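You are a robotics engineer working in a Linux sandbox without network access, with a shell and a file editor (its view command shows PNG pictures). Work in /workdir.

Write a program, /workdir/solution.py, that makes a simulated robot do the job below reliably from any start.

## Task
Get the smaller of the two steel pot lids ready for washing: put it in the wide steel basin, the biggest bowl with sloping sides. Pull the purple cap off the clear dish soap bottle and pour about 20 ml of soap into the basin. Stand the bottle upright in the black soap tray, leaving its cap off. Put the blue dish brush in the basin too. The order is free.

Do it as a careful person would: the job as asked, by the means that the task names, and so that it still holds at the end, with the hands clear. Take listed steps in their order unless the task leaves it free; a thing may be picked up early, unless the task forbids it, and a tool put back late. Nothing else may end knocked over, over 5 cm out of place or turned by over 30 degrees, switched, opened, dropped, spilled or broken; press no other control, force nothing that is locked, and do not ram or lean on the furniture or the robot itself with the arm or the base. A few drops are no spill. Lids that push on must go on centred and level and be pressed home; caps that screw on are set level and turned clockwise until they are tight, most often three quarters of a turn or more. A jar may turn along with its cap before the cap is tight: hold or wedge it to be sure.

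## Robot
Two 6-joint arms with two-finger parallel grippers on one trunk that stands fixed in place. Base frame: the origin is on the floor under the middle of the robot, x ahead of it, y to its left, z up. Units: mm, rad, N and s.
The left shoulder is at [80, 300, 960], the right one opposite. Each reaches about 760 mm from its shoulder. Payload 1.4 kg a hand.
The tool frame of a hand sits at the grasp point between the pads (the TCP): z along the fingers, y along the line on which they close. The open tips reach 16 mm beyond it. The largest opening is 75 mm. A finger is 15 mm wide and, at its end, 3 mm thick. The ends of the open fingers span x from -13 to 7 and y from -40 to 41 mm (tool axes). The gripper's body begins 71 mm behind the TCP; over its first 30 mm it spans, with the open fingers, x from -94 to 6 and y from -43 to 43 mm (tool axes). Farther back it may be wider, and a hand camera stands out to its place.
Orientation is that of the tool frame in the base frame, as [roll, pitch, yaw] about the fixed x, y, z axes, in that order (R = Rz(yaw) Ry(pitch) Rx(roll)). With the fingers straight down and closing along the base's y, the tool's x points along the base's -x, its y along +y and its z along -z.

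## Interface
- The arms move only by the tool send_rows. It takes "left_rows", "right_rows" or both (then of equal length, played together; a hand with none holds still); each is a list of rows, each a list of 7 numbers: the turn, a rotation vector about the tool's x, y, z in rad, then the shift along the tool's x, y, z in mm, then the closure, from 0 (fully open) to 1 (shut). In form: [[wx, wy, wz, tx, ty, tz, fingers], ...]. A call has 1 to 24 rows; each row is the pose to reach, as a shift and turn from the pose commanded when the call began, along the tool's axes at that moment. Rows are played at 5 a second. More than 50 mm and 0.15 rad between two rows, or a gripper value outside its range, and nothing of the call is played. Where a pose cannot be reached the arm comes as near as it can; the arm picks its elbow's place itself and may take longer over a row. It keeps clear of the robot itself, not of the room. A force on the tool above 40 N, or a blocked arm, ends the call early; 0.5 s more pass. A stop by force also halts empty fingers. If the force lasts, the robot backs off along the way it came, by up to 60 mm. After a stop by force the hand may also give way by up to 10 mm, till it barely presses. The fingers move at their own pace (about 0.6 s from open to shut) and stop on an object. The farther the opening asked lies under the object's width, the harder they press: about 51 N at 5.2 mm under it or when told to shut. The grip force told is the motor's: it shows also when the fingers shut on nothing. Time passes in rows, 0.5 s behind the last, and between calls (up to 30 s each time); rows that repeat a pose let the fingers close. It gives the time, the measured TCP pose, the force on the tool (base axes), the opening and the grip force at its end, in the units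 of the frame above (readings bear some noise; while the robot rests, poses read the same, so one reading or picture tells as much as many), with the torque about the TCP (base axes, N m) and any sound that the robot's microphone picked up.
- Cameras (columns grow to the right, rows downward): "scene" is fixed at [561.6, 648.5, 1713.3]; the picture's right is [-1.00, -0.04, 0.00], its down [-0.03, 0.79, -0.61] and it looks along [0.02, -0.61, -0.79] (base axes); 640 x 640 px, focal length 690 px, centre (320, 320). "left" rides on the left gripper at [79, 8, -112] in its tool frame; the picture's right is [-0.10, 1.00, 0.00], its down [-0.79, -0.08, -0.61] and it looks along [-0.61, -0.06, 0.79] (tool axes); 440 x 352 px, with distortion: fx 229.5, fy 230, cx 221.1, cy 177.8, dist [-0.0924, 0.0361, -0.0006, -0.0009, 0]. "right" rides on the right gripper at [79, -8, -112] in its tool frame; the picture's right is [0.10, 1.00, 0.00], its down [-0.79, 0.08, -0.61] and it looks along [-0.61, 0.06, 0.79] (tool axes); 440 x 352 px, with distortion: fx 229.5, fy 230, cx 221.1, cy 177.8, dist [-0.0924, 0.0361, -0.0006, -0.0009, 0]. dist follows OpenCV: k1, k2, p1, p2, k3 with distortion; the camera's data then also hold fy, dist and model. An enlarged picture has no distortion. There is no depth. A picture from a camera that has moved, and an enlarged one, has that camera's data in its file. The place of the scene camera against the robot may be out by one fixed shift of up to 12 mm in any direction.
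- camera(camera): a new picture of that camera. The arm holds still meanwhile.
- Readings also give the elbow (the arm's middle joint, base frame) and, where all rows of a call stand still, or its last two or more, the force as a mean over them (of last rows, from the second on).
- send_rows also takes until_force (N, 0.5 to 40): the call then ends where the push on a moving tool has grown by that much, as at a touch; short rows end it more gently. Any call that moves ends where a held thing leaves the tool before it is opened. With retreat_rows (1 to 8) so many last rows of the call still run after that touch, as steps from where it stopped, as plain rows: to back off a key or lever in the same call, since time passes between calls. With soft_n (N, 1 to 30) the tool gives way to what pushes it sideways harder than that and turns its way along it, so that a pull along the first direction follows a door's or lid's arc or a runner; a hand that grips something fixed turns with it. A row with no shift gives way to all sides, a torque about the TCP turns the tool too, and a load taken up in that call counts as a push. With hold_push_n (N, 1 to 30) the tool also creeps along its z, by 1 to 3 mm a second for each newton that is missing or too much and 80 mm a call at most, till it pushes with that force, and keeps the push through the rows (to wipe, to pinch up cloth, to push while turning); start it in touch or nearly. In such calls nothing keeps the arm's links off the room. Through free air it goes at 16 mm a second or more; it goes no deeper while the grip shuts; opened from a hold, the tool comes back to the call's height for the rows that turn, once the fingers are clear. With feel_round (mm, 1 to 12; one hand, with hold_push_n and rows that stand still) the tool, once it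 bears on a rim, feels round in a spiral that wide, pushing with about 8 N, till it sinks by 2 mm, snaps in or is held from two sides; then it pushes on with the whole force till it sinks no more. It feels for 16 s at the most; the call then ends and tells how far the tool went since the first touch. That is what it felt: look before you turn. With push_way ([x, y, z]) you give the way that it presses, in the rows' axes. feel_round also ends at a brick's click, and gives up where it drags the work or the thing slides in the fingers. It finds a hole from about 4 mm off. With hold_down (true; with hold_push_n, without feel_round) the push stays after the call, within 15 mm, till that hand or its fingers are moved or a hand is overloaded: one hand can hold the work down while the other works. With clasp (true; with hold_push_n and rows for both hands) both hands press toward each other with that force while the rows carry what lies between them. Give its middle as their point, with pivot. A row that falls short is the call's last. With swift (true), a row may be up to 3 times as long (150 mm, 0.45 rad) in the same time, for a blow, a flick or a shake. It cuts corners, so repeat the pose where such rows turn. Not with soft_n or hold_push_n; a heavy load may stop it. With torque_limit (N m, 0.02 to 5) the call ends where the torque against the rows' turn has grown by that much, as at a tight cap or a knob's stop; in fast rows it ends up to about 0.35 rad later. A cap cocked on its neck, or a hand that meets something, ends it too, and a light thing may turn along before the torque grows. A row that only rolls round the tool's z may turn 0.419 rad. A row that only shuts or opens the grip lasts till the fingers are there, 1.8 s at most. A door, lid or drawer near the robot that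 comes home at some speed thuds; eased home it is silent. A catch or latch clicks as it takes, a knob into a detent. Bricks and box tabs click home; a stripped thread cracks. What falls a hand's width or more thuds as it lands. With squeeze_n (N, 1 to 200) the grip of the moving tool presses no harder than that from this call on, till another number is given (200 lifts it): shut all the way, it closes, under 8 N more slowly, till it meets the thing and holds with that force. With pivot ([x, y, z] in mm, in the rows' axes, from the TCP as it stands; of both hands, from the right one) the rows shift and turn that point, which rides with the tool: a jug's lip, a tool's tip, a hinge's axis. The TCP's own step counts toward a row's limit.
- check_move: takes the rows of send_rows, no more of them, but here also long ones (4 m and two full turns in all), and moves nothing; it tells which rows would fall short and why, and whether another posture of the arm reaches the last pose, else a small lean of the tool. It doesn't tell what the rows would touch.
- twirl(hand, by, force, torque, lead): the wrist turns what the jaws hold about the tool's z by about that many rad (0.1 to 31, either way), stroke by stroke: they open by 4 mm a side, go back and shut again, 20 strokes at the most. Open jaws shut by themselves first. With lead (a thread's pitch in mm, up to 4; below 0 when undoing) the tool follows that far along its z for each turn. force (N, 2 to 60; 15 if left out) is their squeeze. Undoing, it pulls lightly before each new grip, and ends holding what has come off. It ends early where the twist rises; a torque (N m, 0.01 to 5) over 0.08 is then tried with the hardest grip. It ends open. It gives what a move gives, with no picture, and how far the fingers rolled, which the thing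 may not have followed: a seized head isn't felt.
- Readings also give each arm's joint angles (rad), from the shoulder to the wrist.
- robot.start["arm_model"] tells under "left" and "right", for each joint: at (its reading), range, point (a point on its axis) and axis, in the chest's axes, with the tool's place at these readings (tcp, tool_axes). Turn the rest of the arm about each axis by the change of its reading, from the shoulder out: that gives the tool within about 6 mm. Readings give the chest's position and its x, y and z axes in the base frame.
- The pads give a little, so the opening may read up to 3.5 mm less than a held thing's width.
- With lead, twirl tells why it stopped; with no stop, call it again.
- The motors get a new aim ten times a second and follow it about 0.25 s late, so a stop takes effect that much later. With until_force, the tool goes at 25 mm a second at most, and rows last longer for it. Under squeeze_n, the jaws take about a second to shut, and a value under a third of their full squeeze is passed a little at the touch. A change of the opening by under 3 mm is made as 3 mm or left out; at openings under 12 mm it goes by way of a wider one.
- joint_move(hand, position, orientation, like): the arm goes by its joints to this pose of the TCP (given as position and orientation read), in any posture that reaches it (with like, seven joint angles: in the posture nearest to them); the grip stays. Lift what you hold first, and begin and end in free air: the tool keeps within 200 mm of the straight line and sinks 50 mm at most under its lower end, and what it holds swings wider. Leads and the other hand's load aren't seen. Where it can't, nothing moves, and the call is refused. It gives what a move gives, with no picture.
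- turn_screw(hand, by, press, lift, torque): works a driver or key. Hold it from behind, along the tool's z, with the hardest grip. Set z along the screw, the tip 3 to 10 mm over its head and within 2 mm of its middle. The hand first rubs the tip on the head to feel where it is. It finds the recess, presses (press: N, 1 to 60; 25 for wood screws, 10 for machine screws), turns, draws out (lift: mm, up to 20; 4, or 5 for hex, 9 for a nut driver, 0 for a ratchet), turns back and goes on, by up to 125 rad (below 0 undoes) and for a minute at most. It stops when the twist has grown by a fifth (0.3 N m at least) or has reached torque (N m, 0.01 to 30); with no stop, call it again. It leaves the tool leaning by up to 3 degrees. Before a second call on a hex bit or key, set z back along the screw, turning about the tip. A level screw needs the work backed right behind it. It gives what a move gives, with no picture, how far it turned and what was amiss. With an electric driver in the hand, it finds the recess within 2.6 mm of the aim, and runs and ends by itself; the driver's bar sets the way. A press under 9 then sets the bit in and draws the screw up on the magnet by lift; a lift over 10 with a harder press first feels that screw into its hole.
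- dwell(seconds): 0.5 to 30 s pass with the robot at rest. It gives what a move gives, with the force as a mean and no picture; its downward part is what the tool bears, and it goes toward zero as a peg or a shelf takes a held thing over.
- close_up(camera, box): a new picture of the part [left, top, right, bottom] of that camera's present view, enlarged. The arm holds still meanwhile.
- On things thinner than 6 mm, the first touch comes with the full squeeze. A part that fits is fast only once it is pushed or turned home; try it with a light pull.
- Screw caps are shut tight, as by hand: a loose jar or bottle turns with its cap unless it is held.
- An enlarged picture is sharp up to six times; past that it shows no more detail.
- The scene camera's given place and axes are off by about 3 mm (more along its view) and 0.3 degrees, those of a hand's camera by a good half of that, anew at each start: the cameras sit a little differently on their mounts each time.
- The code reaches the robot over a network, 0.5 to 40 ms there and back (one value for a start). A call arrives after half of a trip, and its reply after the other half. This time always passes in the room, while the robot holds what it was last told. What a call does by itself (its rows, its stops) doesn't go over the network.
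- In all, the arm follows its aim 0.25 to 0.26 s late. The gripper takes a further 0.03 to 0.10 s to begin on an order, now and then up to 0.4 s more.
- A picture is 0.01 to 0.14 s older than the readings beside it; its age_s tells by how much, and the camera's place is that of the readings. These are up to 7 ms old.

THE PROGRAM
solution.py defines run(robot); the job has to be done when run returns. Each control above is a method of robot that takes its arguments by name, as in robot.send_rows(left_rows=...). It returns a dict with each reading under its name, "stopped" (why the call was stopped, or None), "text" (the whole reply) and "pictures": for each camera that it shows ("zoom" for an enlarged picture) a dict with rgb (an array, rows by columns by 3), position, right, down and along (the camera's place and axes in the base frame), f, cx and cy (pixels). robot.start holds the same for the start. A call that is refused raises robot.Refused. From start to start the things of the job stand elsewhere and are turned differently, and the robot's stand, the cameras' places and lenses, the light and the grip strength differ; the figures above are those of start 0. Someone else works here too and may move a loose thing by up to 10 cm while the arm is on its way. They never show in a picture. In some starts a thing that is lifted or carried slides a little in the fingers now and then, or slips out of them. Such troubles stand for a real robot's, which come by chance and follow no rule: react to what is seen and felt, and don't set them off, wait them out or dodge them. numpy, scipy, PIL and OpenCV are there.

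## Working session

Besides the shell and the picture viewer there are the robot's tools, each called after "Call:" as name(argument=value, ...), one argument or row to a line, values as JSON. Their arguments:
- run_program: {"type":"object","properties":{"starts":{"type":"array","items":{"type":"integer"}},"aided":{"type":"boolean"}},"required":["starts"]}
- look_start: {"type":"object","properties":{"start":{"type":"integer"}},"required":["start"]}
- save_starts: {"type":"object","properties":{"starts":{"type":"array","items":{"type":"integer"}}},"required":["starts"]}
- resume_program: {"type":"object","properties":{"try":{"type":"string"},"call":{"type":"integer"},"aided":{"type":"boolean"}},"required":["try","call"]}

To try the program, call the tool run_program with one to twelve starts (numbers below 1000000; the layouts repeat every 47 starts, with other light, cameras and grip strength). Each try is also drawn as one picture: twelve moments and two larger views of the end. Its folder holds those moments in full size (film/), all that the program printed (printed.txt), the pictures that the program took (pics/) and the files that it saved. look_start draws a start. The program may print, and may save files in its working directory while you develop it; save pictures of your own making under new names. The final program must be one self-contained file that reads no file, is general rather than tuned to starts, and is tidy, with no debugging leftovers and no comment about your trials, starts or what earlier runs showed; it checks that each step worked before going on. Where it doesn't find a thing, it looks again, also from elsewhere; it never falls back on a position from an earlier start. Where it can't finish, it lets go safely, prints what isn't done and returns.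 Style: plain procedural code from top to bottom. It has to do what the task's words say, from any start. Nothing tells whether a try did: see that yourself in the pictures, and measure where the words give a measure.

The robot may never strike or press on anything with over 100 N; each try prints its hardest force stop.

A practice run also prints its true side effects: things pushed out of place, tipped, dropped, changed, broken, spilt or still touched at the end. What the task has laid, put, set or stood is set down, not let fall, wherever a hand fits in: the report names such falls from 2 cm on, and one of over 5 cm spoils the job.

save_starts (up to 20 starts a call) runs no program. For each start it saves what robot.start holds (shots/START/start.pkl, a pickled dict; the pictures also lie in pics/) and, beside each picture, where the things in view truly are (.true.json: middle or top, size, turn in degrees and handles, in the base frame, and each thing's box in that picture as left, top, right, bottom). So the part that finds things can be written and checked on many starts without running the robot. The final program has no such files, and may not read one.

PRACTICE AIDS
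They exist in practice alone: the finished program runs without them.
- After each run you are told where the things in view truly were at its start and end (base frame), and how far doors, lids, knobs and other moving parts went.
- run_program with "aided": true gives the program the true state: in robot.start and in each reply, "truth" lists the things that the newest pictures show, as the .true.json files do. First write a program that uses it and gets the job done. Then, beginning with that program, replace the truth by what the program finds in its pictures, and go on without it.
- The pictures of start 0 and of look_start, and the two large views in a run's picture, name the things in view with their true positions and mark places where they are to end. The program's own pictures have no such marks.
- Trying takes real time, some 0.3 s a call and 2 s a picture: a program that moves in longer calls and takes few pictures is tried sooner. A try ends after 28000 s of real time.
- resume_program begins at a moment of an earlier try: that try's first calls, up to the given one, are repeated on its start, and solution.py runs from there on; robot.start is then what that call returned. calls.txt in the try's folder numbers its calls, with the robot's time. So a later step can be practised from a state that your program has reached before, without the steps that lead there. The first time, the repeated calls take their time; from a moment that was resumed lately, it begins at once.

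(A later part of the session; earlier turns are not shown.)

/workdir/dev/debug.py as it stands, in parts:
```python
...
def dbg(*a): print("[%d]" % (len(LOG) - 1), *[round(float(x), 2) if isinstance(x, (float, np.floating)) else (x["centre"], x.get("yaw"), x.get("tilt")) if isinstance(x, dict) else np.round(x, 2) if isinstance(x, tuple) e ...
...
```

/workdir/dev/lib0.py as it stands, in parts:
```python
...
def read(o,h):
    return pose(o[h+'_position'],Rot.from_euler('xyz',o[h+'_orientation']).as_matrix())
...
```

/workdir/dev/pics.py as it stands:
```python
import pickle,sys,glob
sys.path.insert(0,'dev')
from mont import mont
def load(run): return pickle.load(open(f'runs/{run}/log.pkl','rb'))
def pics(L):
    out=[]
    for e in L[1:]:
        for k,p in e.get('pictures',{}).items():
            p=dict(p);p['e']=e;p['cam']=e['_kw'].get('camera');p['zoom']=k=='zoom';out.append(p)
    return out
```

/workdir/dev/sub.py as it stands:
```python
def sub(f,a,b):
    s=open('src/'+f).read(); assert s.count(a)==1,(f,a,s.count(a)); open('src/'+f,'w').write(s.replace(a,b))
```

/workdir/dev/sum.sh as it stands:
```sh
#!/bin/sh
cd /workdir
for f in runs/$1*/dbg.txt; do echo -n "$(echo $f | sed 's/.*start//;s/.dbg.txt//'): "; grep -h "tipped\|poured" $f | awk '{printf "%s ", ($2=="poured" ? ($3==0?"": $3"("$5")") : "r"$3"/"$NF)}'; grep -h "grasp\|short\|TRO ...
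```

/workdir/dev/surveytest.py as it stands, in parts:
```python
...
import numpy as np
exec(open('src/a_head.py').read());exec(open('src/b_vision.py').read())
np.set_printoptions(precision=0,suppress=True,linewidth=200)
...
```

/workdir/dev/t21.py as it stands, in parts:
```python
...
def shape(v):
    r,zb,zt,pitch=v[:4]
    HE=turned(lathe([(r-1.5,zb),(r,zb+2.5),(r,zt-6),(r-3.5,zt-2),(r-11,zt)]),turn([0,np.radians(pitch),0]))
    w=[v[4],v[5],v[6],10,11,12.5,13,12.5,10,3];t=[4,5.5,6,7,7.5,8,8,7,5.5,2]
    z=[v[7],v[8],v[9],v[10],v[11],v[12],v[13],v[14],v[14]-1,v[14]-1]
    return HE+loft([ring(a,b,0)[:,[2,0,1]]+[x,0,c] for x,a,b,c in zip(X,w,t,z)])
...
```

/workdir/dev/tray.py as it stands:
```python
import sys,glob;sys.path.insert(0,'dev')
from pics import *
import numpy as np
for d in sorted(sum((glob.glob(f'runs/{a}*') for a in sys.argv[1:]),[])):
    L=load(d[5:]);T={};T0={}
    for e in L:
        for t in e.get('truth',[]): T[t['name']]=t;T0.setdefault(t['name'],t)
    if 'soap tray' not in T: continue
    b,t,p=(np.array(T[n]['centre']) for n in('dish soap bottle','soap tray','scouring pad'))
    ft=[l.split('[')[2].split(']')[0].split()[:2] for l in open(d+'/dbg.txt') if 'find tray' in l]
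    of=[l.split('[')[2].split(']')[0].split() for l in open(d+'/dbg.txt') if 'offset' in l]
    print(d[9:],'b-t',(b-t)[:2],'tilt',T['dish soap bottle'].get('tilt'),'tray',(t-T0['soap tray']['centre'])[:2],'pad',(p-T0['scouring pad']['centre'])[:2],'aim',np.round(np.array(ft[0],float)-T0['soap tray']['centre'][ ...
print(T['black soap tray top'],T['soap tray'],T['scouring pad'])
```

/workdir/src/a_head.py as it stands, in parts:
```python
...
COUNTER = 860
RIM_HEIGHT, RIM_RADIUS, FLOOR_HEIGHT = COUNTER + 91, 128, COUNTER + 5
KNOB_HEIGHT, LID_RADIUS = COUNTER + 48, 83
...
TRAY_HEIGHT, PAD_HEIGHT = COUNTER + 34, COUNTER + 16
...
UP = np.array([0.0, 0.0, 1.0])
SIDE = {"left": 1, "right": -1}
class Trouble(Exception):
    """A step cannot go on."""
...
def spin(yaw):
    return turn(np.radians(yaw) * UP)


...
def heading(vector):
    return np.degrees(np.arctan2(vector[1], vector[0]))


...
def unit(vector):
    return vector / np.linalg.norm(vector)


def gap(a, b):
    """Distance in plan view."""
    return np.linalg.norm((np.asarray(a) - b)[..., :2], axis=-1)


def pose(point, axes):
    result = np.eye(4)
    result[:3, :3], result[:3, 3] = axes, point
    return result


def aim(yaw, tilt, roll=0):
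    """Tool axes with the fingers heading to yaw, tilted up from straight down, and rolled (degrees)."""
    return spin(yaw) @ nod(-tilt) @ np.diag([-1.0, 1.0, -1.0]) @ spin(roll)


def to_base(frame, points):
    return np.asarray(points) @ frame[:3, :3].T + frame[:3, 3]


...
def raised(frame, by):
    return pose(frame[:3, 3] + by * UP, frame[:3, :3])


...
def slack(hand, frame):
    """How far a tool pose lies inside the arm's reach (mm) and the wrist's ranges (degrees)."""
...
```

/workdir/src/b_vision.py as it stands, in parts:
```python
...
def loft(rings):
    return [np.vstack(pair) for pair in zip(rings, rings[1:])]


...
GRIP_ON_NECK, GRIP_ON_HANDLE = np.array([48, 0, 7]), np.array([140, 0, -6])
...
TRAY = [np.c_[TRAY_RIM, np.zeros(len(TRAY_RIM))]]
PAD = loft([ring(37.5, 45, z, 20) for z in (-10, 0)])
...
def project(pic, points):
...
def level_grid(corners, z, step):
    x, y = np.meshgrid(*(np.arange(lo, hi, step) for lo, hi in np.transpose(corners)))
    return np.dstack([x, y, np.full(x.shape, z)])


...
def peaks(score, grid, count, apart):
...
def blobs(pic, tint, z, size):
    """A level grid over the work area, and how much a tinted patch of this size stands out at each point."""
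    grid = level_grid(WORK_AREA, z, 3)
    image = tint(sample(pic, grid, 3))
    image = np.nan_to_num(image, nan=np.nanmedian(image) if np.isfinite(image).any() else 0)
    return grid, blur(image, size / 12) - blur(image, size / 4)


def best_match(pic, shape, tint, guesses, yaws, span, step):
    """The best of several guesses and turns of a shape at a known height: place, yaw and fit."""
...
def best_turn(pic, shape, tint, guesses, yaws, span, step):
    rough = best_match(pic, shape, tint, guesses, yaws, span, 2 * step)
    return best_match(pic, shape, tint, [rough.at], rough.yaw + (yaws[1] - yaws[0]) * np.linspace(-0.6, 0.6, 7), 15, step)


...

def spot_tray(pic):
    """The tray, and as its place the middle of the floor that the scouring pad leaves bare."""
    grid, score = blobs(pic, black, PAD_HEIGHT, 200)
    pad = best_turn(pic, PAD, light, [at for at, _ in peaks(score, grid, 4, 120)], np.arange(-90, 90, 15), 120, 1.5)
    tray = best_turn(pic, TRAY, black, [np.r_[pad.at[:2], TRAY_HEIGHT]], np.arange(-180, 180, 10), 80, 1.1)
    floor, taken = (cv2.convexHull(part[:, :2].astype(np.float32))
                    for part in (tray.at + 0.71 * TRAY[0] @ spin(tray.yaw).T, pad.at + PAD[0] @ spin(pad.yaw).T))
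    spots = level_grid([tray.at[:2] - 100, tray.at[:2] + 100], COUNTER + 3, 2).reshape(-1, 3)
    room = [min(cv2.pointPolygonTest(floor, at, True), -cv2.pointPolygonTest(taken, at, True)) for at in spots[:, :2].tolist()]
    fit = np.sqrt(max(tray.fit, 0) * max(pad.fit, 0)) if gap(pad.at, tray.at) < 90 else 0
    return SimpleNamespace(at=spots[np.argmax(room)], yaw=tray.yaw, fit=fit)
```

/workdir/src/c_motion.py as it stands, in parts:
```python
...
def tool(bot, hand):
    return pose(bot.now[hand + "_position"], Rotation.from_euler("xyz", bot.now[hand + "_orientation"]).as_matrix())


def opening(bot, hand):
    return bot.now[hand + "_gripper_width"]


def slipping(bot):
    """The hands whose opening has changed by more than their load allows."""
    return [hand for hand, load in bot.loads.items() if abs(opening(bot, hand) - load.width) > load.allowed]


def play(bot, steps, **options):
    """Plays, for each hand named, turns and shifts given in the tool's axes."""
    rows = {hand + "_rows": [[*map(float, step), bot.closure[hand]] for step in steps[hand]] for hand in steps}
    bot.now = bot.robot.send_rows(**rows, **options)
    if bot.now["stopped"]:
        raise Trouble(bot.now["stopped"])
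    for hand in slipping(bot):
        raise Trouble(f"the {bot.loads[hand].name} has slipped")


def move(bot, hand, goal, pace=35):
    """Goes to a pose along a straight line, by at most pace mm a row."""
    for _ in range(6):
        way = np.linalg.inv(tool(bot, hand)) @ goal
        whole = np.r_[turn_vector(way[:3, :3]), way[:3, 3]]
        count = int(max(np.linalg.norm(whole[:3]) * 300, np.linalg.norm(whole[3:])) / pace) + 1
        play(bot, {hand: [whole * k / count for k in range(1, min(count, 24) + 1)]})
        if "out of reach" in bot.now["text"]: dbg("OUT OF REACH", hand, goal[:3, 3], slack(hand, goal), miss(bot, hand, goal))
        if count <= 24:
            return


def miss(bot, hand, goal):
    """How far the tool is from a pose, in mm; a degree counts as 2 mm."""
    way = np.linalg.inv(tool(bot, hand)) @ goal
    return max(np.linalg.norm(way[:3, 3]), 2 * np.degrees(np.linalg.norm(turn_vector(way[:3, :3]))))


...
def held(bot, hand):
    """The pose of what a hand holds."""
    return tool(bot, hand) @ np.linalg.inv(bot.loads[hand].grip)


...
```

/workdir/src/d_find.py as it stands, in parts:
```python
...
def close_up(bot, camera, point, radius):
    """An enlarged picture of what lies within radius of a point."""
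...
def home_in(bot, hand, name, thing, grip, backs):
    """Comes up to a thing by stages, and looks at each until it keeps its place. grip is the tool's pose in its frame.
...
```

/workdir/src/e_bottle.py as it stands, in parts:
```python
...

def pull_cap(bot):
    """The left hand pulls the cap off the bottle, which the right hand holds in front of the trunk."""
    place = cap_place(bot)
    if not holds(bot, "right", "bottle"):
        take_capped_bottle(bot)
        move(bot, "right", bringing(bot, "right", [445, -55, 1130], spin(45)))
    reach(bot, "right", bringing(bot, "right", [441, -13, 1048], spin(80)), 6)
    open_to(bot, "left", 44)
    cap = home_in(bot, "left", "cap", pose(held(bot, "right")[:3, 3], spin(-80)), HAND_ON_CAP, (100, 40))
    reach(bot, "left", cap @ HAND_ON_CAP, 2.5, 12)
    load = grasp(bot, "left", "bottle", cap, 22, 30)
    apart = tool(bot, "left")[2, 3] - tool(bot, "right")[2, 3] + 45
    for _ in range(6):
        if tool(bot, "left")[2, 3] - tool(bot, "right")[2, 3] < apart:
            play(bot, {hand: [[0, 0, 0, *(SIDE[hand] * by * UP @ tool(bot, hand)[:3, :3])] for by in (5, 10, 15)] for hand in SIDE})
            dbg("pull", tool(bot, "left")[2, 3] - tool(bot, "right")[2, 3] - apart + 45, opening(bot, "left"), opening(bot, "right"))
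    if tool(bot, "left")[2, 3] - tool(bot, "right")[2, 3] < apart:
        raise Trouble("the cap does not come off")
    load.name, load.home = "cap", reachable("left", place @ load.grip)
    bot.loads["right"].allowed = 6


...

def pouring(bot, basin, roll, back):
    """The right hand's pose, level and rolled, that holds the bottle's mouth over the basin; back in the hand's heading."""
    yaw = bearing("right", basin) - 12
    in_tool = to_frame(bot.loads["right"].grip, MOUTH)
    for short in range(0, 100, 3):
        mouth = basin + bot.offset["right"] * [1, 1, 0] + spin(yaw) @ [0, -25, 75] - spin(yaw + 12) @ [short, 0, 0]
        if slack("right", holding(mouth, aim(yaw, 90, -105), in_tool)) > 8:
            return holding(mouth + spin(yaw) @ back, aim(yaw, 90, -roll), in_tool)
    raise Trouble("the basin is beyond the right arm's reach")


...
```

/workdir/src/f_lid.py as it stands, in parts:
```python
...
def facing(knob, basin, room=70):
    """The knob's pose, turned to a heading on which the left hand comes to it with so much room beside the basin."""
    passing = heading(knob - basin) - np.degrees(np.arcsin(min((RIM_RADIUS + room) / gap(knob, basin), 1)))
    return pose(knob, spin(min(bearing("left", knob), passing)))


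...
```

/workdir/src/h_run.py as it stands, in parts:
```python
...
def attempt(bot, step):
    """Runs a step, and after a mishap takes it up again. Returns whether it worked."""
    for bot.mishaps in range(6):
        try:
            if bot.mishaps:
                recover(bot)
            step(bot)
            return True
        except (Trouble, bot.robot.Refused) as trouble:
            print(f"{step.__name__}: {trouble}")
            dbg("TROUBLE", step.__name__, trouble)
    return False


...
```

```bash
cd /workdir && python3 - <<'E'
import sys;sys.path.insert(0,'dev')
from sub import sub
s=open('src/b_vision.py').read()
a=s.index('def spot_tray')
s='\n\n'+s[:a].lstrip('\n')+'''def spot_tray(pic):
    """The tray, and as its place the middle of the floor that the scouring pad leaves bare."""
    grid, score = blobs(pic, black, PAD_HEIGHT, 200)
    pad = best_turn(pic, PAD, light, [at for at, _ in peaks(score, grid, 4, 120)], np.arange(-90, 90, 15), 120, 1.5)
    tray = best_turn(pic, TRAY, black, [np.r_[pad.at[:2], TRAY_HEIGHT]], np.arange(-180, 180, 10), 80, 1.1)
    floor, taken = footprint(0.77 * TRAY[0], tray), footprint(PAD[0], pad)
    spots = level_grid([tray.at[:2] - 100, tray.at[:2] + 100], COUNTER + 3, 2).reshape(-1, 3)
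    room = [min(cv2.pointPolygonTest(floor, at, True), -cv2.pointPolygonTest(taken, at, True))
            for at in spots[:, :2].tolist()]
    fit = np.sqrt(max(tray.fit, 0) * max(pad.fit, 0)) if gap(pad.at, tray.at) < 90 else 0
    return SimpleNamespace(at=spots[np.argmax(room)], yaw=tray.yaw, fit=fit)
'''
open('src/b_vision.py','w').write(s)
sub('b_vision.py','''    return best_match(pic, shape, tint, [rough.at], rough.yaw + (yaws[1] - yaws[0]) * np.linspace(-0.6, 0.6, 7), 15, step)
''','''    finer = rough.yaw + (yaws[1] - yaws[0]) * np.linspace(-0.6, 0.6, 7)
    return best_match(pic, shape, tint, [rough.at], finer, 15, step)


def footprint(part, found):
    return cv2.convexHull((found.at + part @ spin(found.yaw).T)[:, :2].astype(np.float32))
''')
sub('c_motion.py','''    for hand in slipping(bot):
        raise Trouble(f"the {bot.loads[hand].name} has slipped")
''','''    if slipping(bot):
        raise Trouble(f"the {bot.loads[slipping(bot)[0]].name} has slipped")
''')
sub('c_motion.py','''        if "out of reach" in bot.now["text"]: dbg("OUT OF REACH", hand, goal[:3, 3], slack(hand, goal), miss(bot, hand, goal))
''','''        dbg("OUT OF REACH", hand, goal[:3, 3], slack(hand, goal), miss(bot, hand, goal)) if "out of reach" in bot.now["text"] else 0
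''')
E
cat > dev/final.sh <<'E'
#!/bin/sh
# the clean build: no recorder, no dbg lines
cd /workdir; cat src/[a-h]_*.py | grep -v '^ *dbg(' > ${1:-solution.py}; python3 -m py_compile ${1:-solution.py}
E
chmod +x dev/final.sh; dev/final.sh /tmp/f.py; awk 'length>120{print FILENAME":"FNR": "length": "$0}' /tmp/f.py; python3 -m pyflakes /tmp/f.py 2>&1 | head; python3 - <<'E'
import re,ast
s=open('/tmp/f.py').read();t=ast.parse(s)
names=[n.name for n in t.body if isinstance(n,ast.FunctionDef)]+[x.id for n in t.body if isinstance(n,ast.Assign) for g in n.targets for x in ast.walk(g) if isinstance(x,ast.Name)]
print([n for n in names if len(re.findall(r'\b'+n+r'\b',s))<2], len(s.splitlines()))
E
```

```text
/tmp/f.py:154: 124: COLLAR_FRONT = loft([np.array([[r, 0, z] for r in (10.5, 13) for z in (-17, -15)]) @ spin(a).T for a in range(70, 291, 22)])
/tmp/f.py:157: 123:                         [135, 12.5, 8, -5], [165, 13, 8, -11], [205, 12.5, 7, -16], [218, 10, 5.5, -17], [225, 3, 2, -17]])
/tmp/f.py:161: 122: TRAY_RIM = np.array([[-157, -65], [-147, -8], [-135, 32], [-110, 66], [-60, 91], [0, 100], [60, 87], [100, 64], [141, 26],
/tmp/f.py:565: 124:                     [(0, pitch, yaw) for pitch in range(-8, 9, 4) for yaw in range(-9, 10, 3)], np.array([-0.12, 0, 0.12]))}
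/tmp/f.py:578: 131:         pic.update({way: moved[:3, :3] @ pic[way] for way in ("right", "down", "along")}, position=to_base(moved, pic["position"]))
/tmp/f.py:580: 126:     half = size / 2 * np.clip(2 * radius * pic["f"] / max((point - pic["position"]) @ pic["along"], 1) / size.min(), 1 / 6, 1)
/tmp/f.py:582: 132:     return bot.robot.close_up(camera=camera, box=[round(edge) for edge in (*(middle - half), *(middle + half))])["pictures"]["zoom"]
/tmp/f.py:767: 132:             play(bot, {hand: [[0, 0, 0, *(SIDE[hand] * by * UP @ tool(bot, hand)[:3, :3])] for by in (5, 10, 15)] for hand in SIDE})
/tmp/f.py:786: 121:     """The heights of the collar and of the soap's level in the frame of the upright bottle; NaN for what is not seen."""
/tmp/f.py:796: 124:     """The right hand's pose, level and rolled, that holds the bottle's mouth over the basin; back in the hand's heading."""
/tmp/f.py:814: 122:     """Holds the bottle tipped over the basin for some seconds, by more degrees than before. Returns the basin's place."""
/tmp/f.py:824: 128:     play(bot, {"right": [[0, 0, -np.radians(soap.roll - 78) * min(k / 5, 1), 0, 0, 0] for k in range(1, 9)]}, pivot=[-44, 0, 0])
/tmp/f.py:900: 122:     """Draws a far lid nearer with a fingertip in the groove round its dome. The roll keeps the camera off the counter."""
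/tmp/f.py:929: 127:         knob = facing(home_in(bot, "left", "lid", facing(seen.at, basin), pose(np.zeros(3), aim(0, 45)), (160,))[:3, 3], basin)
/tmp/f.py:945: 124:     load.home[:3, 3] += max(RIM_RADIUS + LID_RADIUS + 20 - np.linalg.norm(apart), 0) * unit(apart)  # out from under the rim
/tmp/f.py:1017: 126:     handle = home_in(bot, "left", "handle", held(bot, "right") @ pose(GRIP_ON_HANDLE, np.eye(3)), raised(grip, 15), (110, 65))
/tmp/f.py:1087: 122:     for done, task in ((uncapped, "take the cap off"), (poured, "pour the soap"), (stood, "stand the bottle in the tray"),
python3.13: No module named pyflakes
[] 1090
```

```bash
cd /workdir && python3 - <<'E'
import sys;sys.path.insert(0,'dev')
from sub import sub
sub('b_vision.py','''COLLAR_FRONT = loft([np.array([[r, 0, z] for r in (10.5, 13) for z in (-17, -15)]) @ spin(a).T for a in range(70, 291, 22)])
''','''COLLAR_FRONT = loft([np.array([[r, 0, z] for r in (10.5, 13) for z in (-17, -15)]) @ spin(angle).T
                     for angle in range(70, 291, 22)])
''')
sub('b_vision.py','''                        [135, 12.5, 8, -5], [165, 13, 8, -11], [205, 12.5, 7, -16], [218, 10, 5.5, -17], [225, 3, 2, -17]])''','''                        [135, 12.5, 8, -5], [165, 13, 8, -11], [205, 12.5, 7, -16], [218, 10, 5.5, -17],
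                        [225, 3, 2, -17]])''')
sub('b_vision.py','''[100, 64], [141, 26],
                     [159, -63],''','''[100, 64],
                     [141, 26], [159, -63],''')
sub('d_find.py','''                    [(0, pitch, yaw) for pitch in range(-8, 9, 4) for yaw in range(-9, 10, 3)], np.array([-0.12, 0, 0.12]))}''','''                    [(0, pitch, yaw) for pitch in range(-8, 9, 4) for yaw in range(-9, 10, 3)],
                    np.array([-0.12, 0, 0.12]))}''')
sub('d_find.py','''        pic.update({way: moved[:3, :3] @ pic[way] for way in ("right", "down", "along")}, position=to_base(moved, pic["position"]))
    size = np.array(pic["rgb"].shape[1::-1])
    half = size / 2 * np.clip(2 * radius * pic["f"] / max((point - pic["position"]) @ pic["along"], 1) / size.min(), 1 / 6, 1)
    middle = np.clip(project(pic, point), half, size - half)
    return bot.robot.close_up(camera=camera, box=[round(edge) for edge in (*(middle - half), *(middle + half))])["pictures"]["zoom"]
''','''        pic.update({way: moved[:3, :3] @ pic[way] for way in ("right", "down", "along")})
        pic["position"] = to_base(moved, pic["position"])
    size, depth = np.array(pic["rgb"].shape[1::-1]), max((point - pic["position"]) @ pic["along"], 1)
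    half = size / 2 * np.clip(2 * radius * pic["f"] / depth / size.min(), 1 / 6, 1)
    middle = np.clip(project(pic, point), half, size - half)
    box = [round(edge) for edge in (*(middle - half), *(middle + half))]
    return bot.robot.close_up(camera=camera, box=box)["pictures"]["zoom"]
''')
sub('e_bottle.py','''    apart = tool(bot, "left")[2, 3] - tool(bot, "right")[2, 3] + 45
    for _ in range(6):
        if tool(bot, "left")[2, 3] - tool(bot, "right")[2, 3] < apart:
            play(bot, {hand: [[0, 0, 0, *(SIDE[hand] * by * UP @ tool(bot, hand)[:3, :3])] for by in (5, 10, 15)] for hand in SIDE})
            dbg("pull", tool(bot, "left")[2, 3] - tool(bot, "right")[2, 3] - apart + 45, opening(bot, "left"), opening(bot, "right"))
    if tool(bot, "left")[2, 3] - tool(bot, "right")[2, 3] < apart:
        raise Trouble("the cap does not come off")
''','''    together = hands_apart(bot)
    for _ in range(6):
        play(bot, {hand: [np.r_[0, 0, 0, SIDE[hand] * by * UP @ tool(bot, hand)[:3, :3]] for by in (5, 10, 15)]
                   for hand in SIDE})
        dbg("pull", hands_apart(bot) - together, opening(bot, "left"), opening(bot, "right"))
        if hands_apart(bot) > together + 45:
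            break
    else:
        raise Trouble("the cap does not come off")
''')
sub('e_bottle.py','''def pull_cap(bot):''','''def hands_apart(bot):
    return tool(bot, "left")[2, 3] - tool(bot, "right")[2, 3]


def pull_cap(bot):''')
sub('e_bottle.py','''"""The heights of the collar and of the soap's level in the frame of the upright bottle; NaN for what is not seen."""''','''"""The heights of the collar and of the soap's level in the upright bottle's frame; NaN for what is not seen."""''')
sub('e_bottle.py','''"""The right hand's pose, level and rolled, that holds the bottle's mouth over the basin; back in the hand's heading."""''','''"""The right hand's pose, level and rolled, with the bottle's mouth over the basin and shifted from there."""''')
sub('e_bottle.py','def pouring(bot, basin, roll, back):','def pouring(bot, basin, roll, shifted):')
sub('e_bottle.py','spin(yaw) @ back, aim','spin(yaw) @ shifted, aim')
sub('e_bottle.py','''"""Holds the bottle tipped over the basin for some seconds, by more degrees than before. Returns the basin's place."""''','''"""Holds the bottle tipped over the basin a while, by more degrees than before. Returns the basin's place."""''')
sub('e_bottle.py','''    play(bot, {"right": [[0, 0, -np.radians(soap.roll - 78) * min(k / 5, 1), 0, 0, 0] for k in range(1, 9)]}, pivot=[-44, 0, 0])
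''','''    rolls = [[0, 0, -np.radians(soap.roll - 78) * min(k / 5, 1), 0, 0, 0] for k in range(1, 9)]
    play(bot, {"right": rolls}, pivot=[-44, 0, 0])  # about the wrist's own axis, so that the other joints rest
''')
sub('f_lid.py','''"""Draws a far lid nearer with a fingertip in the groove round its dome. The roll keeps the camera off the counter."""''','''"""Draws a far lid nearer by the groove round its dome, with the hand rolled to keep its camera off the counter."""''')
sub('f_lid.py','''        knob = facing(home_in(bot, "left", "lid", facing(seen.at, basin), pose(np.zeros(3), aim(0, 45)), (160,))[:3, 3], basin)
''','''        knob = home_in(bot, "left", "lid", facing(seen.at, basin), pose(np.zeros(3), aim(0, 45)), (160,))
        knob = facing(knob[:3, 3], basin)
''')
sub('f_lid.py','''    load.home[:3, 3] += max(RIM_RADIUS + LID_RADIUS + 20 - np.linalg.norm(apart), 0) * unit(apart)  # out from under the rim
''','''    under_rim = max(RIM_RADIUS + LID_RADIUS + 20 - np.linalg.norm(apart), 0)
    load.home[:3, 3] += under_rim * unit(apart)
''')
sub('g_brush.py','''    handle = home_in(bot, "left", "handle", held(bot, "right") @ pose(GRIP_ON_HANDLE, np.eye(3)), raised(grip, 15), (110, 65))
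''','''    handle = held(bot, "right") @ pose(GRIP_ON_HANDLE, np.eye(3))
    handle = home_in(bot, "left", "handle", handle, raised(grip, 15), (110, 65))
''')
sub('h_run.py','''print(f"{step.__name__}: {trouble}")''','''print("Mishap:", trouble)''')
sub('h_run.py','''    for done, task in ((uncapped, "take the cap off"), (poured, "pour the soap"), (stood, "stand the bottle in the tray"),
                       (lid, "put the lid in the basin"), (brush, "put the brush in the basin")):
''','''    for task, done in (("take the cap off and set it down", uncapped), ("pour 20 ml of soap into the basin", poured),
                       ("stand the bottle in the tray", stood), ("put the lid in the basin", lid),
                       ("put the brush in the basin", brush)):
''')
E
dev/final.sh /tmp/f.py; awk 'length>120{print FILENAME":"FNR": "length": "$0}' /tmp/f.py; dev/mk.sh; cp -r src src_old7
```

```text
(no output)
```

Call:
run_program(
  starts=[112,113,115,116,118,120,121,122,123,124,125,126],
  aided=true,
)

```text
start 112: the program ran to its end; ended at 354 s after 223 calls; force stops 0; side effects: none; picture: runs/060_start112/film.png
truly, at the start (base frame, mm): small steel lid middle [661.0, 435.0, 887.0], turned -167.0 degrees; steel basin middle [690.0, 110.0, 905.0], turned -180.0 degrees; dish soap bottle middle [688.0, -62.0, 942.0], turned -178.0 degrees; black soap tray top [670.0, -270.0, 863.0], turned 180.0 degrees; dish brush middle [670.0, -130.0, 880.0], turned -180.0 degrees; soap tray middle [675.0, -269.0, 877.0], turned 180.0 degrees; scouring pad middle [696.0, -279.0, 870.0]; bottle cap middle [688.0, -62.0, 1015.0], turned -178.0 degrees; kitchen scale middle [700.0, 730.0, 869.0], turned -90.0 degrees
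truly, at the end (base frame, mm): small steel lid middle [689.0, 112.0, 895.0], turned 163.0 degrees; steel basin middle [693.0, 110.0, 905.0], turned 179.0 degrees; dish soap bottle middle [613.0, -270.0, 945.0], turned -152.0 degrees; black soap tray top [670.0, -270.0, 863.0], turned 180.0 degrees; dish brush middle [664.0, 157.0, 934.0], turned -13.0 degrees; bottle cap middle [633.0, 309.0, 872.0], turned -25.0 degrees; soap tray middle [675.0, -269.0, 877.0], turned 180.0 degrees; scouring pad middle [696.0, -279.0, 870.0]
truly, parts that move: top drawer slides from 0 (shut) to 515 (open) mm: -0 at the start, -0 to -0 on the way, -0 at the end; second drawer slides from 0 (shut) to 515 (open) mm: 0 at the start, 0 to 0 on the way, 0 at the end; right low cupboard door turns from 0 (shut) to 108 (open) degrees: 0 at the start, 0 to 0 on the way, 0 at the end; kettle switch turns from 0 (shut) to 14 (open) degrees: 0 at the start, 0 to 0 on the way, 0 at the end

start 113: the program ran to its end; ended at 370 s after 242 calls; force stops 0; side effects: none; picture: runs/060_start113/film.png
truly, at the start (base frame, mm): small steel lid middle [611.0, 520.0, 887.0], turned -30.0 degrees; steel basin middle [640.0, 160.0, 905.0], turned -180.0 degrees; dish soap bottle middle [600.0, -20.0, 942.0], turned 180.0 degrees; black soap tray top [620.0, -220.0, 863.0], turned 180.0 degrees; dish brush middle [620.0, -80.0, 880.0], turned -180.0 degrees; soap tray middle [625.0, -219.0, 877.0], turned 180.0 degrees; scouring pad middle [646.0, -229.0, 870.0]; kitchen scale tare button middle [564.0, 725.0, 879.0], slid to -0.0 (shut 0.0, open 2.0); bottle cap middle [600.0, -20.0, 1015.0], turned 180.0 degrees; kitchen scale middle [650.0, 780.0, 869.0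], turned -90.0 degrees
truly, at the end (base frame, mm): small steel lid middle [647.0, 162.0, 895.0], turned -66.0 degrees; steel basin middle [651.0, 160.0, 905.0], turned 178.0 degrees; dish soap bottle middle [568.0, -230.0, 945.0], turned -149.0 degrees; black soap tray top [620.0, -220.0, 863.0], turned -180.0 degrees; dish brush middle [632.0, 183.0, 933.0], turned -16.0 degrees; bottle cap middle [592.0, 356.0, 872.0], turned -20.0 degrees; soap tray middle [625.0, -219.0, 877.0], turned -180.0 degrees; scouring pad middle [646.0, -229.0, 870.0]
truly, parts that move: kitchen scale tare button slides from 0 (shut) to 2 (open) mm: -0 at the start, -0 to -0 on the way, -0 at the end; top drawer slides from 0 (shut) to 515 (open) mm: -0 at the start, -0 to -0 on the way, -0 at the end; second drawer slides from 0 (shut) to 515 (open) mm: 0 at the start, 0 to 0 on the way, 0 at the end; right low cupboard door turns from 0 (shut) to 108 (open) degrees: 0 at the start, 0 to 0 on the way, 0 at the end; kettle switch turns from 0 (shut) to 14 (open) degrees: 0 at the start, 0 to 0 on the way, 0 at the end

start 115: the program ran to its end; ended at 315 s after 200 calls; force stops 0; side effects: none; picture: runs/060_start115/film.png
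truly, at the start (base frame, mm): small steel lid middle [659.0, 466.0, 887.0], turned 23.0 degrees; steel basin middle [690.0, 160.0, 905.0], turned -180.0 degrees; dish soap bottle middle [600.0, -5.0, 942.0], turned -6.0 degrees; black soap tray top [670.0, -220.0, 863.0], turned 180.0 degrees; dish brush middle [670.0, -80.0, 880.0], turned -180.0 degrees; soap tray middle [675.0, -219.0, 877.0], turned 180.0 degrees; scouring pad middle [696.0, -229.0, 870.0]; kitchen scale tare button middle [614.0, 725.0, 879.0], slid to -0.0 (shut 0.0, open 2.0); bottle cap middle [600.0, -5.0, 1015.0], turned -6.0 degrees
truly, at the end (base frame, mm): small steel lid middle [686.0, 160.0, 895.0], turned -5.0 degrees; steel basin middle [690.0, 160.0, 905.0], turned 180.0 degrees; dish soap bottle middle [626.0, -246.0, 945.0], turned 30.0 degrees; black soap tray top [670.0, -220.0, 863.0], turned -180.0 degrees; dish brush middle [663.0, 199.0, 933.0], turned -14.0 degrees; soap tray middle [675.0, -219.0, 877.0], turned -180.0 degrees; scouring pad middle [696.0, -229.0, 870.0]; bottle cap middle [628.0, 599.0, 872.0], turned -179.0 degrees
truly, parts that move: kitchen scale tare button slides from 0 (shut) to 2 (open) mm: -0 at the start, -0 to -0 on the way, -0 at the end; top drawer slides from 0 (shut) to 515 (open) mm: -0 at the start, -0 to -0 on the way, -0 at the end; kettle switch turns from 0 (shut) to 14 (open) degrees: 0 at the start, 0 to 0 on the way, 0 at the end; induction plate heat dial turns from 210 (shut) to 0 (open) degrees: 210 at the start, 210 to 210 on the way, 210 at the end; right low cupboard door turns from 0 (shut) to 108 (open) degrees: 0 at the start, 0 to 0 on the way, 0 at the end; second drawer slides from 0 (shut) to 515 (open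) mm: 0 at the start, 0 to 0 on the way, 0 at the end

start 116: the program ran to its end; ended at 379 s after 230 calls; force stops 0; side effects: none; picture: runs/060_start116/film.png
truly, at the start (base frame, mm): small steel lid middle [618.0, 408.0, 887.0], turned 14.0 degrees; steel basin middle [640.0, 110.0, 905.0], turned -180.0 degrees; dish soap bottle middle [657.0, -55.0, 942.0], turned -9.0 degrees; black soap tray top [620.0, -270.0, 863.0], turned 180.0 degrees; dish brush middle [620.0, -130.0, 880.0], turned -180.0 degrees; soap tray middle [625.0, -269.0, 877.0], turned 180.0 degrees; scouring pad middle [646.0, -279.0, 870.0]; kitchen scale middle [650.0, 730.0, 869.0], turned -90.0 degrees; bottle cap middle [657.0, -55.0, 1015.0], turned -9.0 degrees; steel tumbler middle [810.0, -400.0, 911.0], turned 180.0 degrees; top drawer middle [779.0, -145.0, 724.0], slid to -0.0 (shut 0.0, open 515.0)
truly, at the end (base frame, mm): small steel lid middle [637.0, 111.0, 895.0], turned -20.0 degrees; steel basin middle [642.0, 110.0, 905.0], turned 176.0 degrees; dish soap bottle middle [558.0, -275.0, 945.0], turned 29.0 degrees; black soap tray top [620.0, -270.0, 863.0], turned 180.0 degrees; dish brush middle [619.0, 147.0, 933.0], turned -17.0 degrees; soap tray middle [625.0, -269.0, 877.0], turned 180.0 degrees; scouring pad middle [646.0, -279.0, 870.0]; bottle cap middle [584.0, 543.0, 872.0], turned -176.0 degrees
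truly, parts that move: top drawer slides from 0 (shut) to 515 (open) mm: -0 at the start, -0 to -0 on the way, -0 at the end; second drawer slides from 0 (shut) to 515 (open) mm: 0 at the start, 0 to 0 on the way, 0 at the end; kettle switch turns from 0 (shut) to 14 (open) degrees: 0 at the start, 0 to 0 on the way, 0 at the end; right low cupboard door turns from 0 (shut) to 108 (open) degrees: 0 at the start, 0 to 0 on the way, 0 at the end

start 118: the program ran to its end; ended at 360 s after 229 calls; force stops 0; side effects: none; picture: runs/060_start118/film.png
truly, at the start (base frame, mm): small steel lid middle [628.0, 422.0, 887.0], turned 0.0 degrees; steel basin middle [720.0, 179.0, 905.0], turned -88.0 degrees; dish soap bottle middle [639.0, -59.0, 942.0], turned -19.0 degrees; black soap tray top [670.0, -270.0, 863.0], turned 180.0 degrees; dish brush middle [670.0, -130.0, 880.0], turned -180.0 degrees; soap tray middle [675.0, -269.0, 877.0], turned 180.0 degrees; scouring pad middle [696.0, -279.0, 870.0]; kitchen scale tare button middle [614.0, 675.0, 879.0], slid to -0.0 (shut 0.0, open 2.0); bottle cap middle [639.0, -59.0, 1015.0], turned -19.0 degrees; kitchen scale middle [700.0, 730.0, 869.0], turned -90.0 degrees
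truly, at the end (base frame, mm): small steel lid middle [717.0, 179.0, 895.0], turned -23.0 degrees; steel basin middle [721.0, 179.0, 905.0], turned -88.0 degrees; dish soap bottle middle [624.0, -288.0, 945.0], turned 29.0 degrees; black soap tray top [670.0, -270.0, 863.0], turned 180.0 degrees; dish brush middle [696.0, 212.0, 932.0], turned -12.0 degrees; soap tray middle [675.0, -270.0, 877.0], turned 180.0 degrees; scouring pad middle [696.0, -279.0, 870.0]; bottle cap middle [668.0, 574.0, 872.0], turned -180.0 degrees
truly, parts that move: kitchen scale tare button slides from 0 (shut) to 2 (open) mm: -0 at the start, -0 to -0 on the way, -0 at the end; top drawer slides from 0 (shut) to 515 (open) mm: -0 at the start, -0 to -0 on the way, -0 at the end; second drawer slides from 0 (shut) to 515 (open) mm: 0 at the start, 0 to 0 on the way, 0 at the end; kettle switch turns from 0 (shut) to 14 (open) degrees: 0 at the start, 0 to 0 on the way, 0 at the end; right low cupboard door turns from 0 (shut) to 108 (open) degrees: 0 at the start, 0 to 0 on the way, 0 at the end

start 120: the program ran to its end; ended at 324 s after 224 calls; force stops 0; side effects: none; picture: runs/060_start120/film.png
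truly, at the start (base frame, mm): small steel lid middle [672.0, 404.0, 887.0], turned -97.0 degrees; steel basin middle [640.0, 110.0, 905.0], turned -180.0 degrees; dish soap bottle middle [600.0, -70.0, 942.0], turned 180.0 degrees; black soap tray top [620.0, -270.0, 863.0], turned 180.0 degrees; dish brush middle [620.0, -130.0, 880.0], turned -180.0 degrees; soap tray middle [625.0, -269.0, 877.0], turned 180.0 degrees; scouring pad middle [646.0, -279.0, 870.0]; bottle cap middle [600.0, -70.0, 1015.0], turned 180.0 degrees; kitchen scale middle [650.0, 730.0, 869.0], turned -90.0 degrees; steel tumbler middle [810.0, -400.0, 911.0], turned 180.0 degrees; top drawer middle [779.0, -145.0, 724.0], slid to -0.0 (shut 0.0, open 515.0)
truly, at the end (base frame, mm): small steel lid middle [639.0, 110.0, 895.0], turned -124.0 degrees; steel basin middle [643.0, 109.0, 905.0], turned -179.0 degrees; dish soap bottle middle [570.0, -309.0, 945.0], turned -145.0 degrees; black soap tray top [620.0, -270.0, 863.0], turned -180.0 degrees; dish brush middle [621.0, 144.0, 934.0], turned -16.0 degrees; soap tray middle [625.0, -269.0, 877.0], turned -180.0 degrees; bottle cap middle [584.0, 507.0, 872.0], turned 0.0 degrees; scouring pad middle [646.0, -279.0, 870.0]
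truly, parts that move: top drawer slides from 0 (shut) to 515 (open) mm: -0 at the start, -0 to -0 on the way, -0 at the end; second drawer slides from 0 (shut) to 515 (open) mm: 0 at the start, 0 to 0 on the way, 0 at the end; kettle switch turns from 0 (shut) to 14 (open) degrees: 0 at the start, 0 to 0 on the way, 0 at the end; right low cupboard door turns from 0 (shut) to 108 (open) degrees: 0 at the start, 0 to 0 on the way, 0 at the end
  [23] STOP stopped in row 6 (right hand): the held thing left the tool; the commanded pose is now the measured one
Mishap: stopped in row 6 (right hand): the held thing left the tool; the commanded pose is now the measured one

start 121: the program ran to its end; ended at 361 s after 223 calls; force stops 0; side effects: none; picture: runs/060_start121/film.png
truly, at the start (base frame, mm): small steel lid middle [712.0, 361.0, 887.0], turned 156.0 degrees; steel basin middle [740.0, 110.0, 905.0], turned -180.0 degrees; dish soap bottle middle [700.0, -70.0, 942.0], turned 180.0 degrees; black soap tray top [720.0, -270.0, 863.0], turned 180.0 degrees; dish brush middle [720.0, -130.0, 880.0], turned -180.0 degrees; soap tray middle [725.0, -269.0, 877.0], turned 180.0 degrees; scouring pad middle [746.0, -279.0, 870.0]; bottle cap middle [700.0, -70.0, 1015.0], turned 180.0 degrees
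truly, at the end (base frame, mm): small steel lid middle [742.0, 112.0, 895.0], turned 134.0 degrees; steel basin middle [745.0, 109.0, 905.0], turned 180.0 degrees; dish soap bottle middle [663.0, -280.0, 945.0], turned -149.0 degrees; black soap tray top [720.0, -270.0, 863.0], turned -180.0 degrees; dish brush middle [721.0, 147.0, 933.0], turned -17.0 degrees; bottle cap middle [684.0, 471.0, 872.0], turned -9.0 degrees; soap tray middle [725.0, -270.0, 877.0], turned -180.0 degrees; scouring pad middle [746.0, -279.0, 870.0]
truly, parts that move: top drawer slides from 0 (shut) to 515 (open) mm: -0 at the start, -0 to -0 on the way, -0 at the end; second drawer slides from 0 (shut) to 515 (open) mm: 0 at the start, 0 to 0 on the way, 0 at the end; kitchen scale tare button slides from 0 (shut) to 2 (open) mm: -0 at the start, -0 to -0 on the way, -0 at the end; kettle switch turns from 0 (shut) to 14 (open) degrees: 0 at the start, 0 to 0 on the way, 0 at the end; right low cupboard door turns from 0 (shut) to 108 (open) degrees: 0 at the start, 0 to 0 on the way, 0 at the end

start 122: the program ran to its end; ended at 437 s after 274 calls; force stops 0; side effects: none; picture: runs/060_start122/film.png
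truly, at the start (base frame, mm): small steel lid middle [699.0, 423.0, 887.0], turned 89.0 degrees; steel basin middle [690.0, 110.0, 905.0], turned -180.0 degrees; dish soap bottle middle [657.0, -60.0, 942.0], turned 16.0 degrees; black soap tray top [670.0, -270.0, 863.0], turned 180.0 degrees; dish brush middle [670.0, -130.0, 880.0], turned -180.0 degrees; soap tray middle [675.0, -269.0, 877.0], turned 180.0 degrees; scouring pad middle [696.0, -279.0, 870.0]; bottle cap middle [657.0, -60.0, 1015.0], turned 16.0 degrees; kitchen scale middle [700.0, 730.0, 869.0], turned -90.0 degrees
truly, at the end (base frame, mm): small steel lid middle [687.0, 111.0, 895.0], turned 55.0 degrees; steel basin middle [691.0, 110.0, 905.0], turned 179.0 degrees; dish soap bottle middle [612.0, -287.0, 945.0], turned 37.0 degrees; black soap tray top [670.0, -270.0, 863.0], turned -180.0 degrees; dish brush middle [666.0, 152.0, 933.0], turned -15.0 degrees; bottle cap middle [641.0, 300.0, 872.0], turned 162.0 degrees; soap tray middle [675.0, -270.0, 877.0], turned -180.0 degrees; scouring pad middle [696.0, -279.0, 870.0]
truly, parts that move: top drawer slides from 0 (shut) to 515 (open) mm: -0 at the start, -0 to -0 on the way, -0 at the end; second drawer slides from 0 (shut) to 515 (open) mm: 0 at the start, 0 to 0 on the way, 0 at the end; right low cupboard door turns from 0 (shut) to 108 (open) degrees: 0 at the start, 0 to 0 on the way, 0 at the end; kettle switch turns from 0 (shut) to 14 (open) degrees: 0 at the start, 0 to 0 on the way, 0 at the end
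Mishap: the lid has been moved

start 123: the program ran to its end; ended at 387 s after 230 calls; force stops 0; side effects: none; picture: runs/060_start123/film.png
truly, at the start (base frame, mm): small steel lid middle [679.0, 367.0, 887.0], turned 80.0 degrees; steel basin middle [640.0, 60.0, 905.0], turned -180.0 degrees; dish soap bottle middle [590.0, -108.0, 942.0], turned 0.0 degrees; black soap tray top [620.0, -320.0, 863.0], turned 180.0 degrees; dish brush middle [620.0, -180.0, 880.0], turned -180.0 degrees; soap tray middle [625.0, -319.0, 877.0], turned 180.0 degrees; kitchen scale tare button middle [564.0, 625.0, 879.0], slid to -0.0 (shut 0.0, open 2.0); scouring pad middle [646.0, -329.0, 870.0]; bottle cap middle [590.0, -108.0, 1015.0], turned 0.0 degrees; kitchen scale middle [650.0, 680.0, 869.0], turned -90.0 degrees; top drawer middle [779.0, -195.0, 724.0], slid to -0.0 (shut 0.0, open 515.0); steel tumbler middle [810.0, -450.0, 911.0], turned 180.0 degrees; small steel bowl middle [840.0, -225.0, 880.0], turned -180.0 degrees
truly, at the end (base frame, mm): small steel lid middle [636.0, 64.0, 895.0], turned 47.0 degrees; steel basin middle [639.0, 61.0, 905.0], turned 178.0 degrees; dish soap bottle middle [570.0, -328.0, 945.0], turned 27.0 degrees; black soap tray top [620.0, -320.0, 863.0], turned -180.0 degrees; dish brush middle [620.0, 109.0, 934.0], turned -25.0 degrees; bottle cap middle [585.0, 458.0, 872.0], turned 172.0 degrees; soap tray middle [625.0, -320.0, 877.0], turned -180.0 degrees; scouring pad middle [646.0, -329.0, 870.0]; kitchen scale tare button middle [564.0, 625.0, 879.0], slid to -0.0 (shut 0.0, open 2.0)
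truly, parts that move: kitchen scale tare button slides from 0 (shut) to 2 (open) mm: -0 at the start, -0 to -0 on the way, -0 at the end; top drawer slides from 0 (shut) to 515 (open) mm: -0 at the start, -0 to -0 on the way, -0 at the end; second drawer slides from 0 (shut) to 515 (open) mm: 0 at the start, 0 to 0 on the way, 0 at the end; kettle switch turns from 0 (shut) to 14 (open) degrees: 0 at the start, 0 to 0 on the way, 0 at the end; right low cupboard door turns from 0 (shut) to 108 (open) degrees: 0 at the start, 0 to 0 on the way, 0 at the end

start 124: the program ran to its end; ended at 413 s after 265 calls; force stops 0; side effects: none; picture: runs/060_start124/film.png
truly, at the start (base frame, mm): small steel lid middle [727.0, 367.0, 887.0], turned -34.0 degrees; steel basin middle [690.0, 110.0, 905.0], turned -180.0 degrees; dish soap bottle middle [623.0, -60.0, 942.0], turned -18.0 degrees; black soap tray top [670.0, -270.0, 863.0], turned 180.0 degrees; dish brush middle [670.0, -130.0, 880.0], turned -180.0 degrees; soap tray middle [675.0, -269.0, 877.0], turned 180.0 degrees; scouring pad middle [696.0, -279.0, 870.0]; bottle cap middle [623.0, -60.0, 1015.0], turned -18.0 degrees
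truly, at the end (base frame, mm): small steel lid middle [687.0, 113.0, 895.0], turned -68.0 degrees; steel basin middle [690.0, 110.0, 905.0], turned -180.0 degrees; dish soap bottle middle [613.0, -291.0, 945.0], turned 30.0 degrees; black soap tray top [670.0, -270.0, 863.0], turned -180.0 degrees; dish brush middle [667.0, 154.0, 934.0], turned -20.0 degrees; bottle cap middle [628.0, 487.0, 872.0], turned 160.0 degrees; soap tray middle [675.0, -269.0, 877.0], turned -180.0 degrees; scouring pad middle [696.0, -279.0, 870.0]
truly, parts that move: top drawer slides from 0 (shut) to 515 (open) mm: -0 at the start, -0 to -0 on the way, -0 at the end; second drawer slides from 0 (shut) to 515 (open) mm: 0 at the start, 0 to 0 on the way, 0 at the end; kettle switch turns from 0 (shut) to 14 (open) degrees: 0 at the start, 0 to 0 on the way, 0 at the end; right low cupboard door turns from 0 (shut) to 108 (open) degrees: 0 at the start, 0 to 0 on the way, 0 at the end

start 125: the program ran to its end; ended at 392 s after 246 calls; force stops 0; side effects: none; picture: runs/060_start125/film.png
truly, at the start (base frame, mm): small steel lid middle [631.0, 392.0, 887.0], turned 110.0 degrees; steel basin middle [690.0, 110.0, 905.0], turned -180.0 degrees; dish soap bottle middle [696.0, -60.0, 942.0], turned 171.0 degrees; black soap tray top [670.0, -270.0, 863.0], turned 180.0 degrees; dish brush middle [670.0, -130.0, 880.0], turned -180.0 degrees; soap tray middle [675.0, -269.0, 877.0], turned 180.0 degrees; scouring pad middle [696.0, -279.0, 870.0]; kitchen scale tare button middle [614.0, 675.0, 879.0], slid to -0.0 (shut 0.0, open 2.0); bottle cap middle [696.0, -60.0, 1015.0], turned 171.0 degrees; kitchen scale middle [700.0, 730.0, 869.0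], turned -90.0 degrees
truly, at the end (base frame, mm): small steel lid middle [691.0, 102.0, 895.0], turned 83.0 degrees; steel basin middle [694.0, 101.0, 905.0], turned 179.0 degrees; dish soap bottle middle [603.0, -290.0, 945.0], turned -142.0 degrees; black soap tray top [670.0, -270.0, 863.0], turned 180.0 degrees; dish brush middle [671.0, 140.0, 933.0], turned -17.0 degrees; soap tray middle [675.0, -269.0, 877.0], turned 180.0 degrees; bottle cap middle [623.0, 531.0, 872.0], turned 9.0 degrees; scouring pad middle [696.0, -279.0, 870.0]
truly, parts that move: kitchen scale tare button slides from 0 (shut) to 2 (open) mm: -0 at the start, -0 to -0 on the way, -0 at the end; top drawer slides from 0 (shut) to 515 (open) mm: -0 at the start, -0 to -0 on the way, -0 at the end; second drawer slides from 0 (shut) to 515 (open) mm: 0 at the start, 0 to 0 on the way, 0 at the end; right low cupboard door turns from 0 (shut) to 108 (open) degrees: 0 at the start, 0 to 0 on the way, 0 at the end
Mishap: the bottle has slipped

start 126: the program ran to its end; ended at 327 s after 218 calls; force stops 0; side effects: none; picture: runs/060_start126/film.png
truly, at the start (base frame, mm): small steel lid middle [673.0, 438.0, 887.0], turned 127.0 degrees; steel basin middle [690.0, 160.0, 905.0], turned -180.0 degrees; dish soap bottle middle [650.0, -20.0, 942.0], turned 180.0 degrees; black soap tray top [670.0, -220.0, 863.0], turned 180.0 degrees; dish brush middle [670.0, -80.0, 880.0], turned -180.0 degrees; soap tray middle [675.0, -219.0, 877.0], turned 180.0 degrees; scouring pad middle [696.0, -229.0, 870.0]; kitchen scale tare button middle [614.0, 725.0, 879.0], slid to -0.0 (shut 0.0, open 2.0); bottle cap middle [650.0, -20.0, 1015.0],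 turned 180.0 degrees
truly, at the end (base frame, mm): small steel lid middle [685.0, 160.0, 895.0], turned 101.0 degrees; steel basin middle [689.0, 162.0, 905.0], turned 179.0 degrees; dish soap bottle middle [617.0, -244.0, 945.0], turned -146.0 degrees; black soap tray top [670.0, -220.0, 863.0], turned -180.0 degrees; dish brush middle [659.0, 205.0, 933.0], turned -11.0 degrees; soap tray middle [675.0, -220.0, 877.0], turned -180.0 degrees; scouring pad middle [696.0, -229.0, 870.0]; bottle cap middle [629.0, 564.0, 872.0], turned 6.0 degrees
truly, parts that move: kitchen scale tare button slides from 0 (shut) to 2 (open) mm: -0 at the start, -0 to -0 on the way, -0 at the end; top drawer slides from 0 (shut) to 515 (open) mm: -0 at the start, -0 to -0 on the way, -0 at the end; second drawer slides from 0 (shut) to 515 (open) mm: 0 at the start, 0 to 0 on the way, 0 at the end; right low cupboard door turns from 0 (shut) to 108 (open) degrees: 0 at the start, 0 to 0 on the way, 0 at the end; kettle switch turns from 0 (shut) to 14 (open) degrees: 0 at the start, 0 to 0 on the way, 0 at the end
```

```bash
cd /workdir; dev/sum.sh 058; python3 dev/tray.py 058 2>&1 | head -12
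```

```text
runs/058*: 
Traceback (most recent call last):
  File "/workdir/dev/tray.py", line 13, in <module>
    print(T['black soap tray top'],T['soap tray'],T['scouring pad'])
          ^
NameError: name 'T' is not definedgrep: runs/058*/dbg.txt: No such file or directory
grep: runs/058*/dbg.txt: No such file or directory
```

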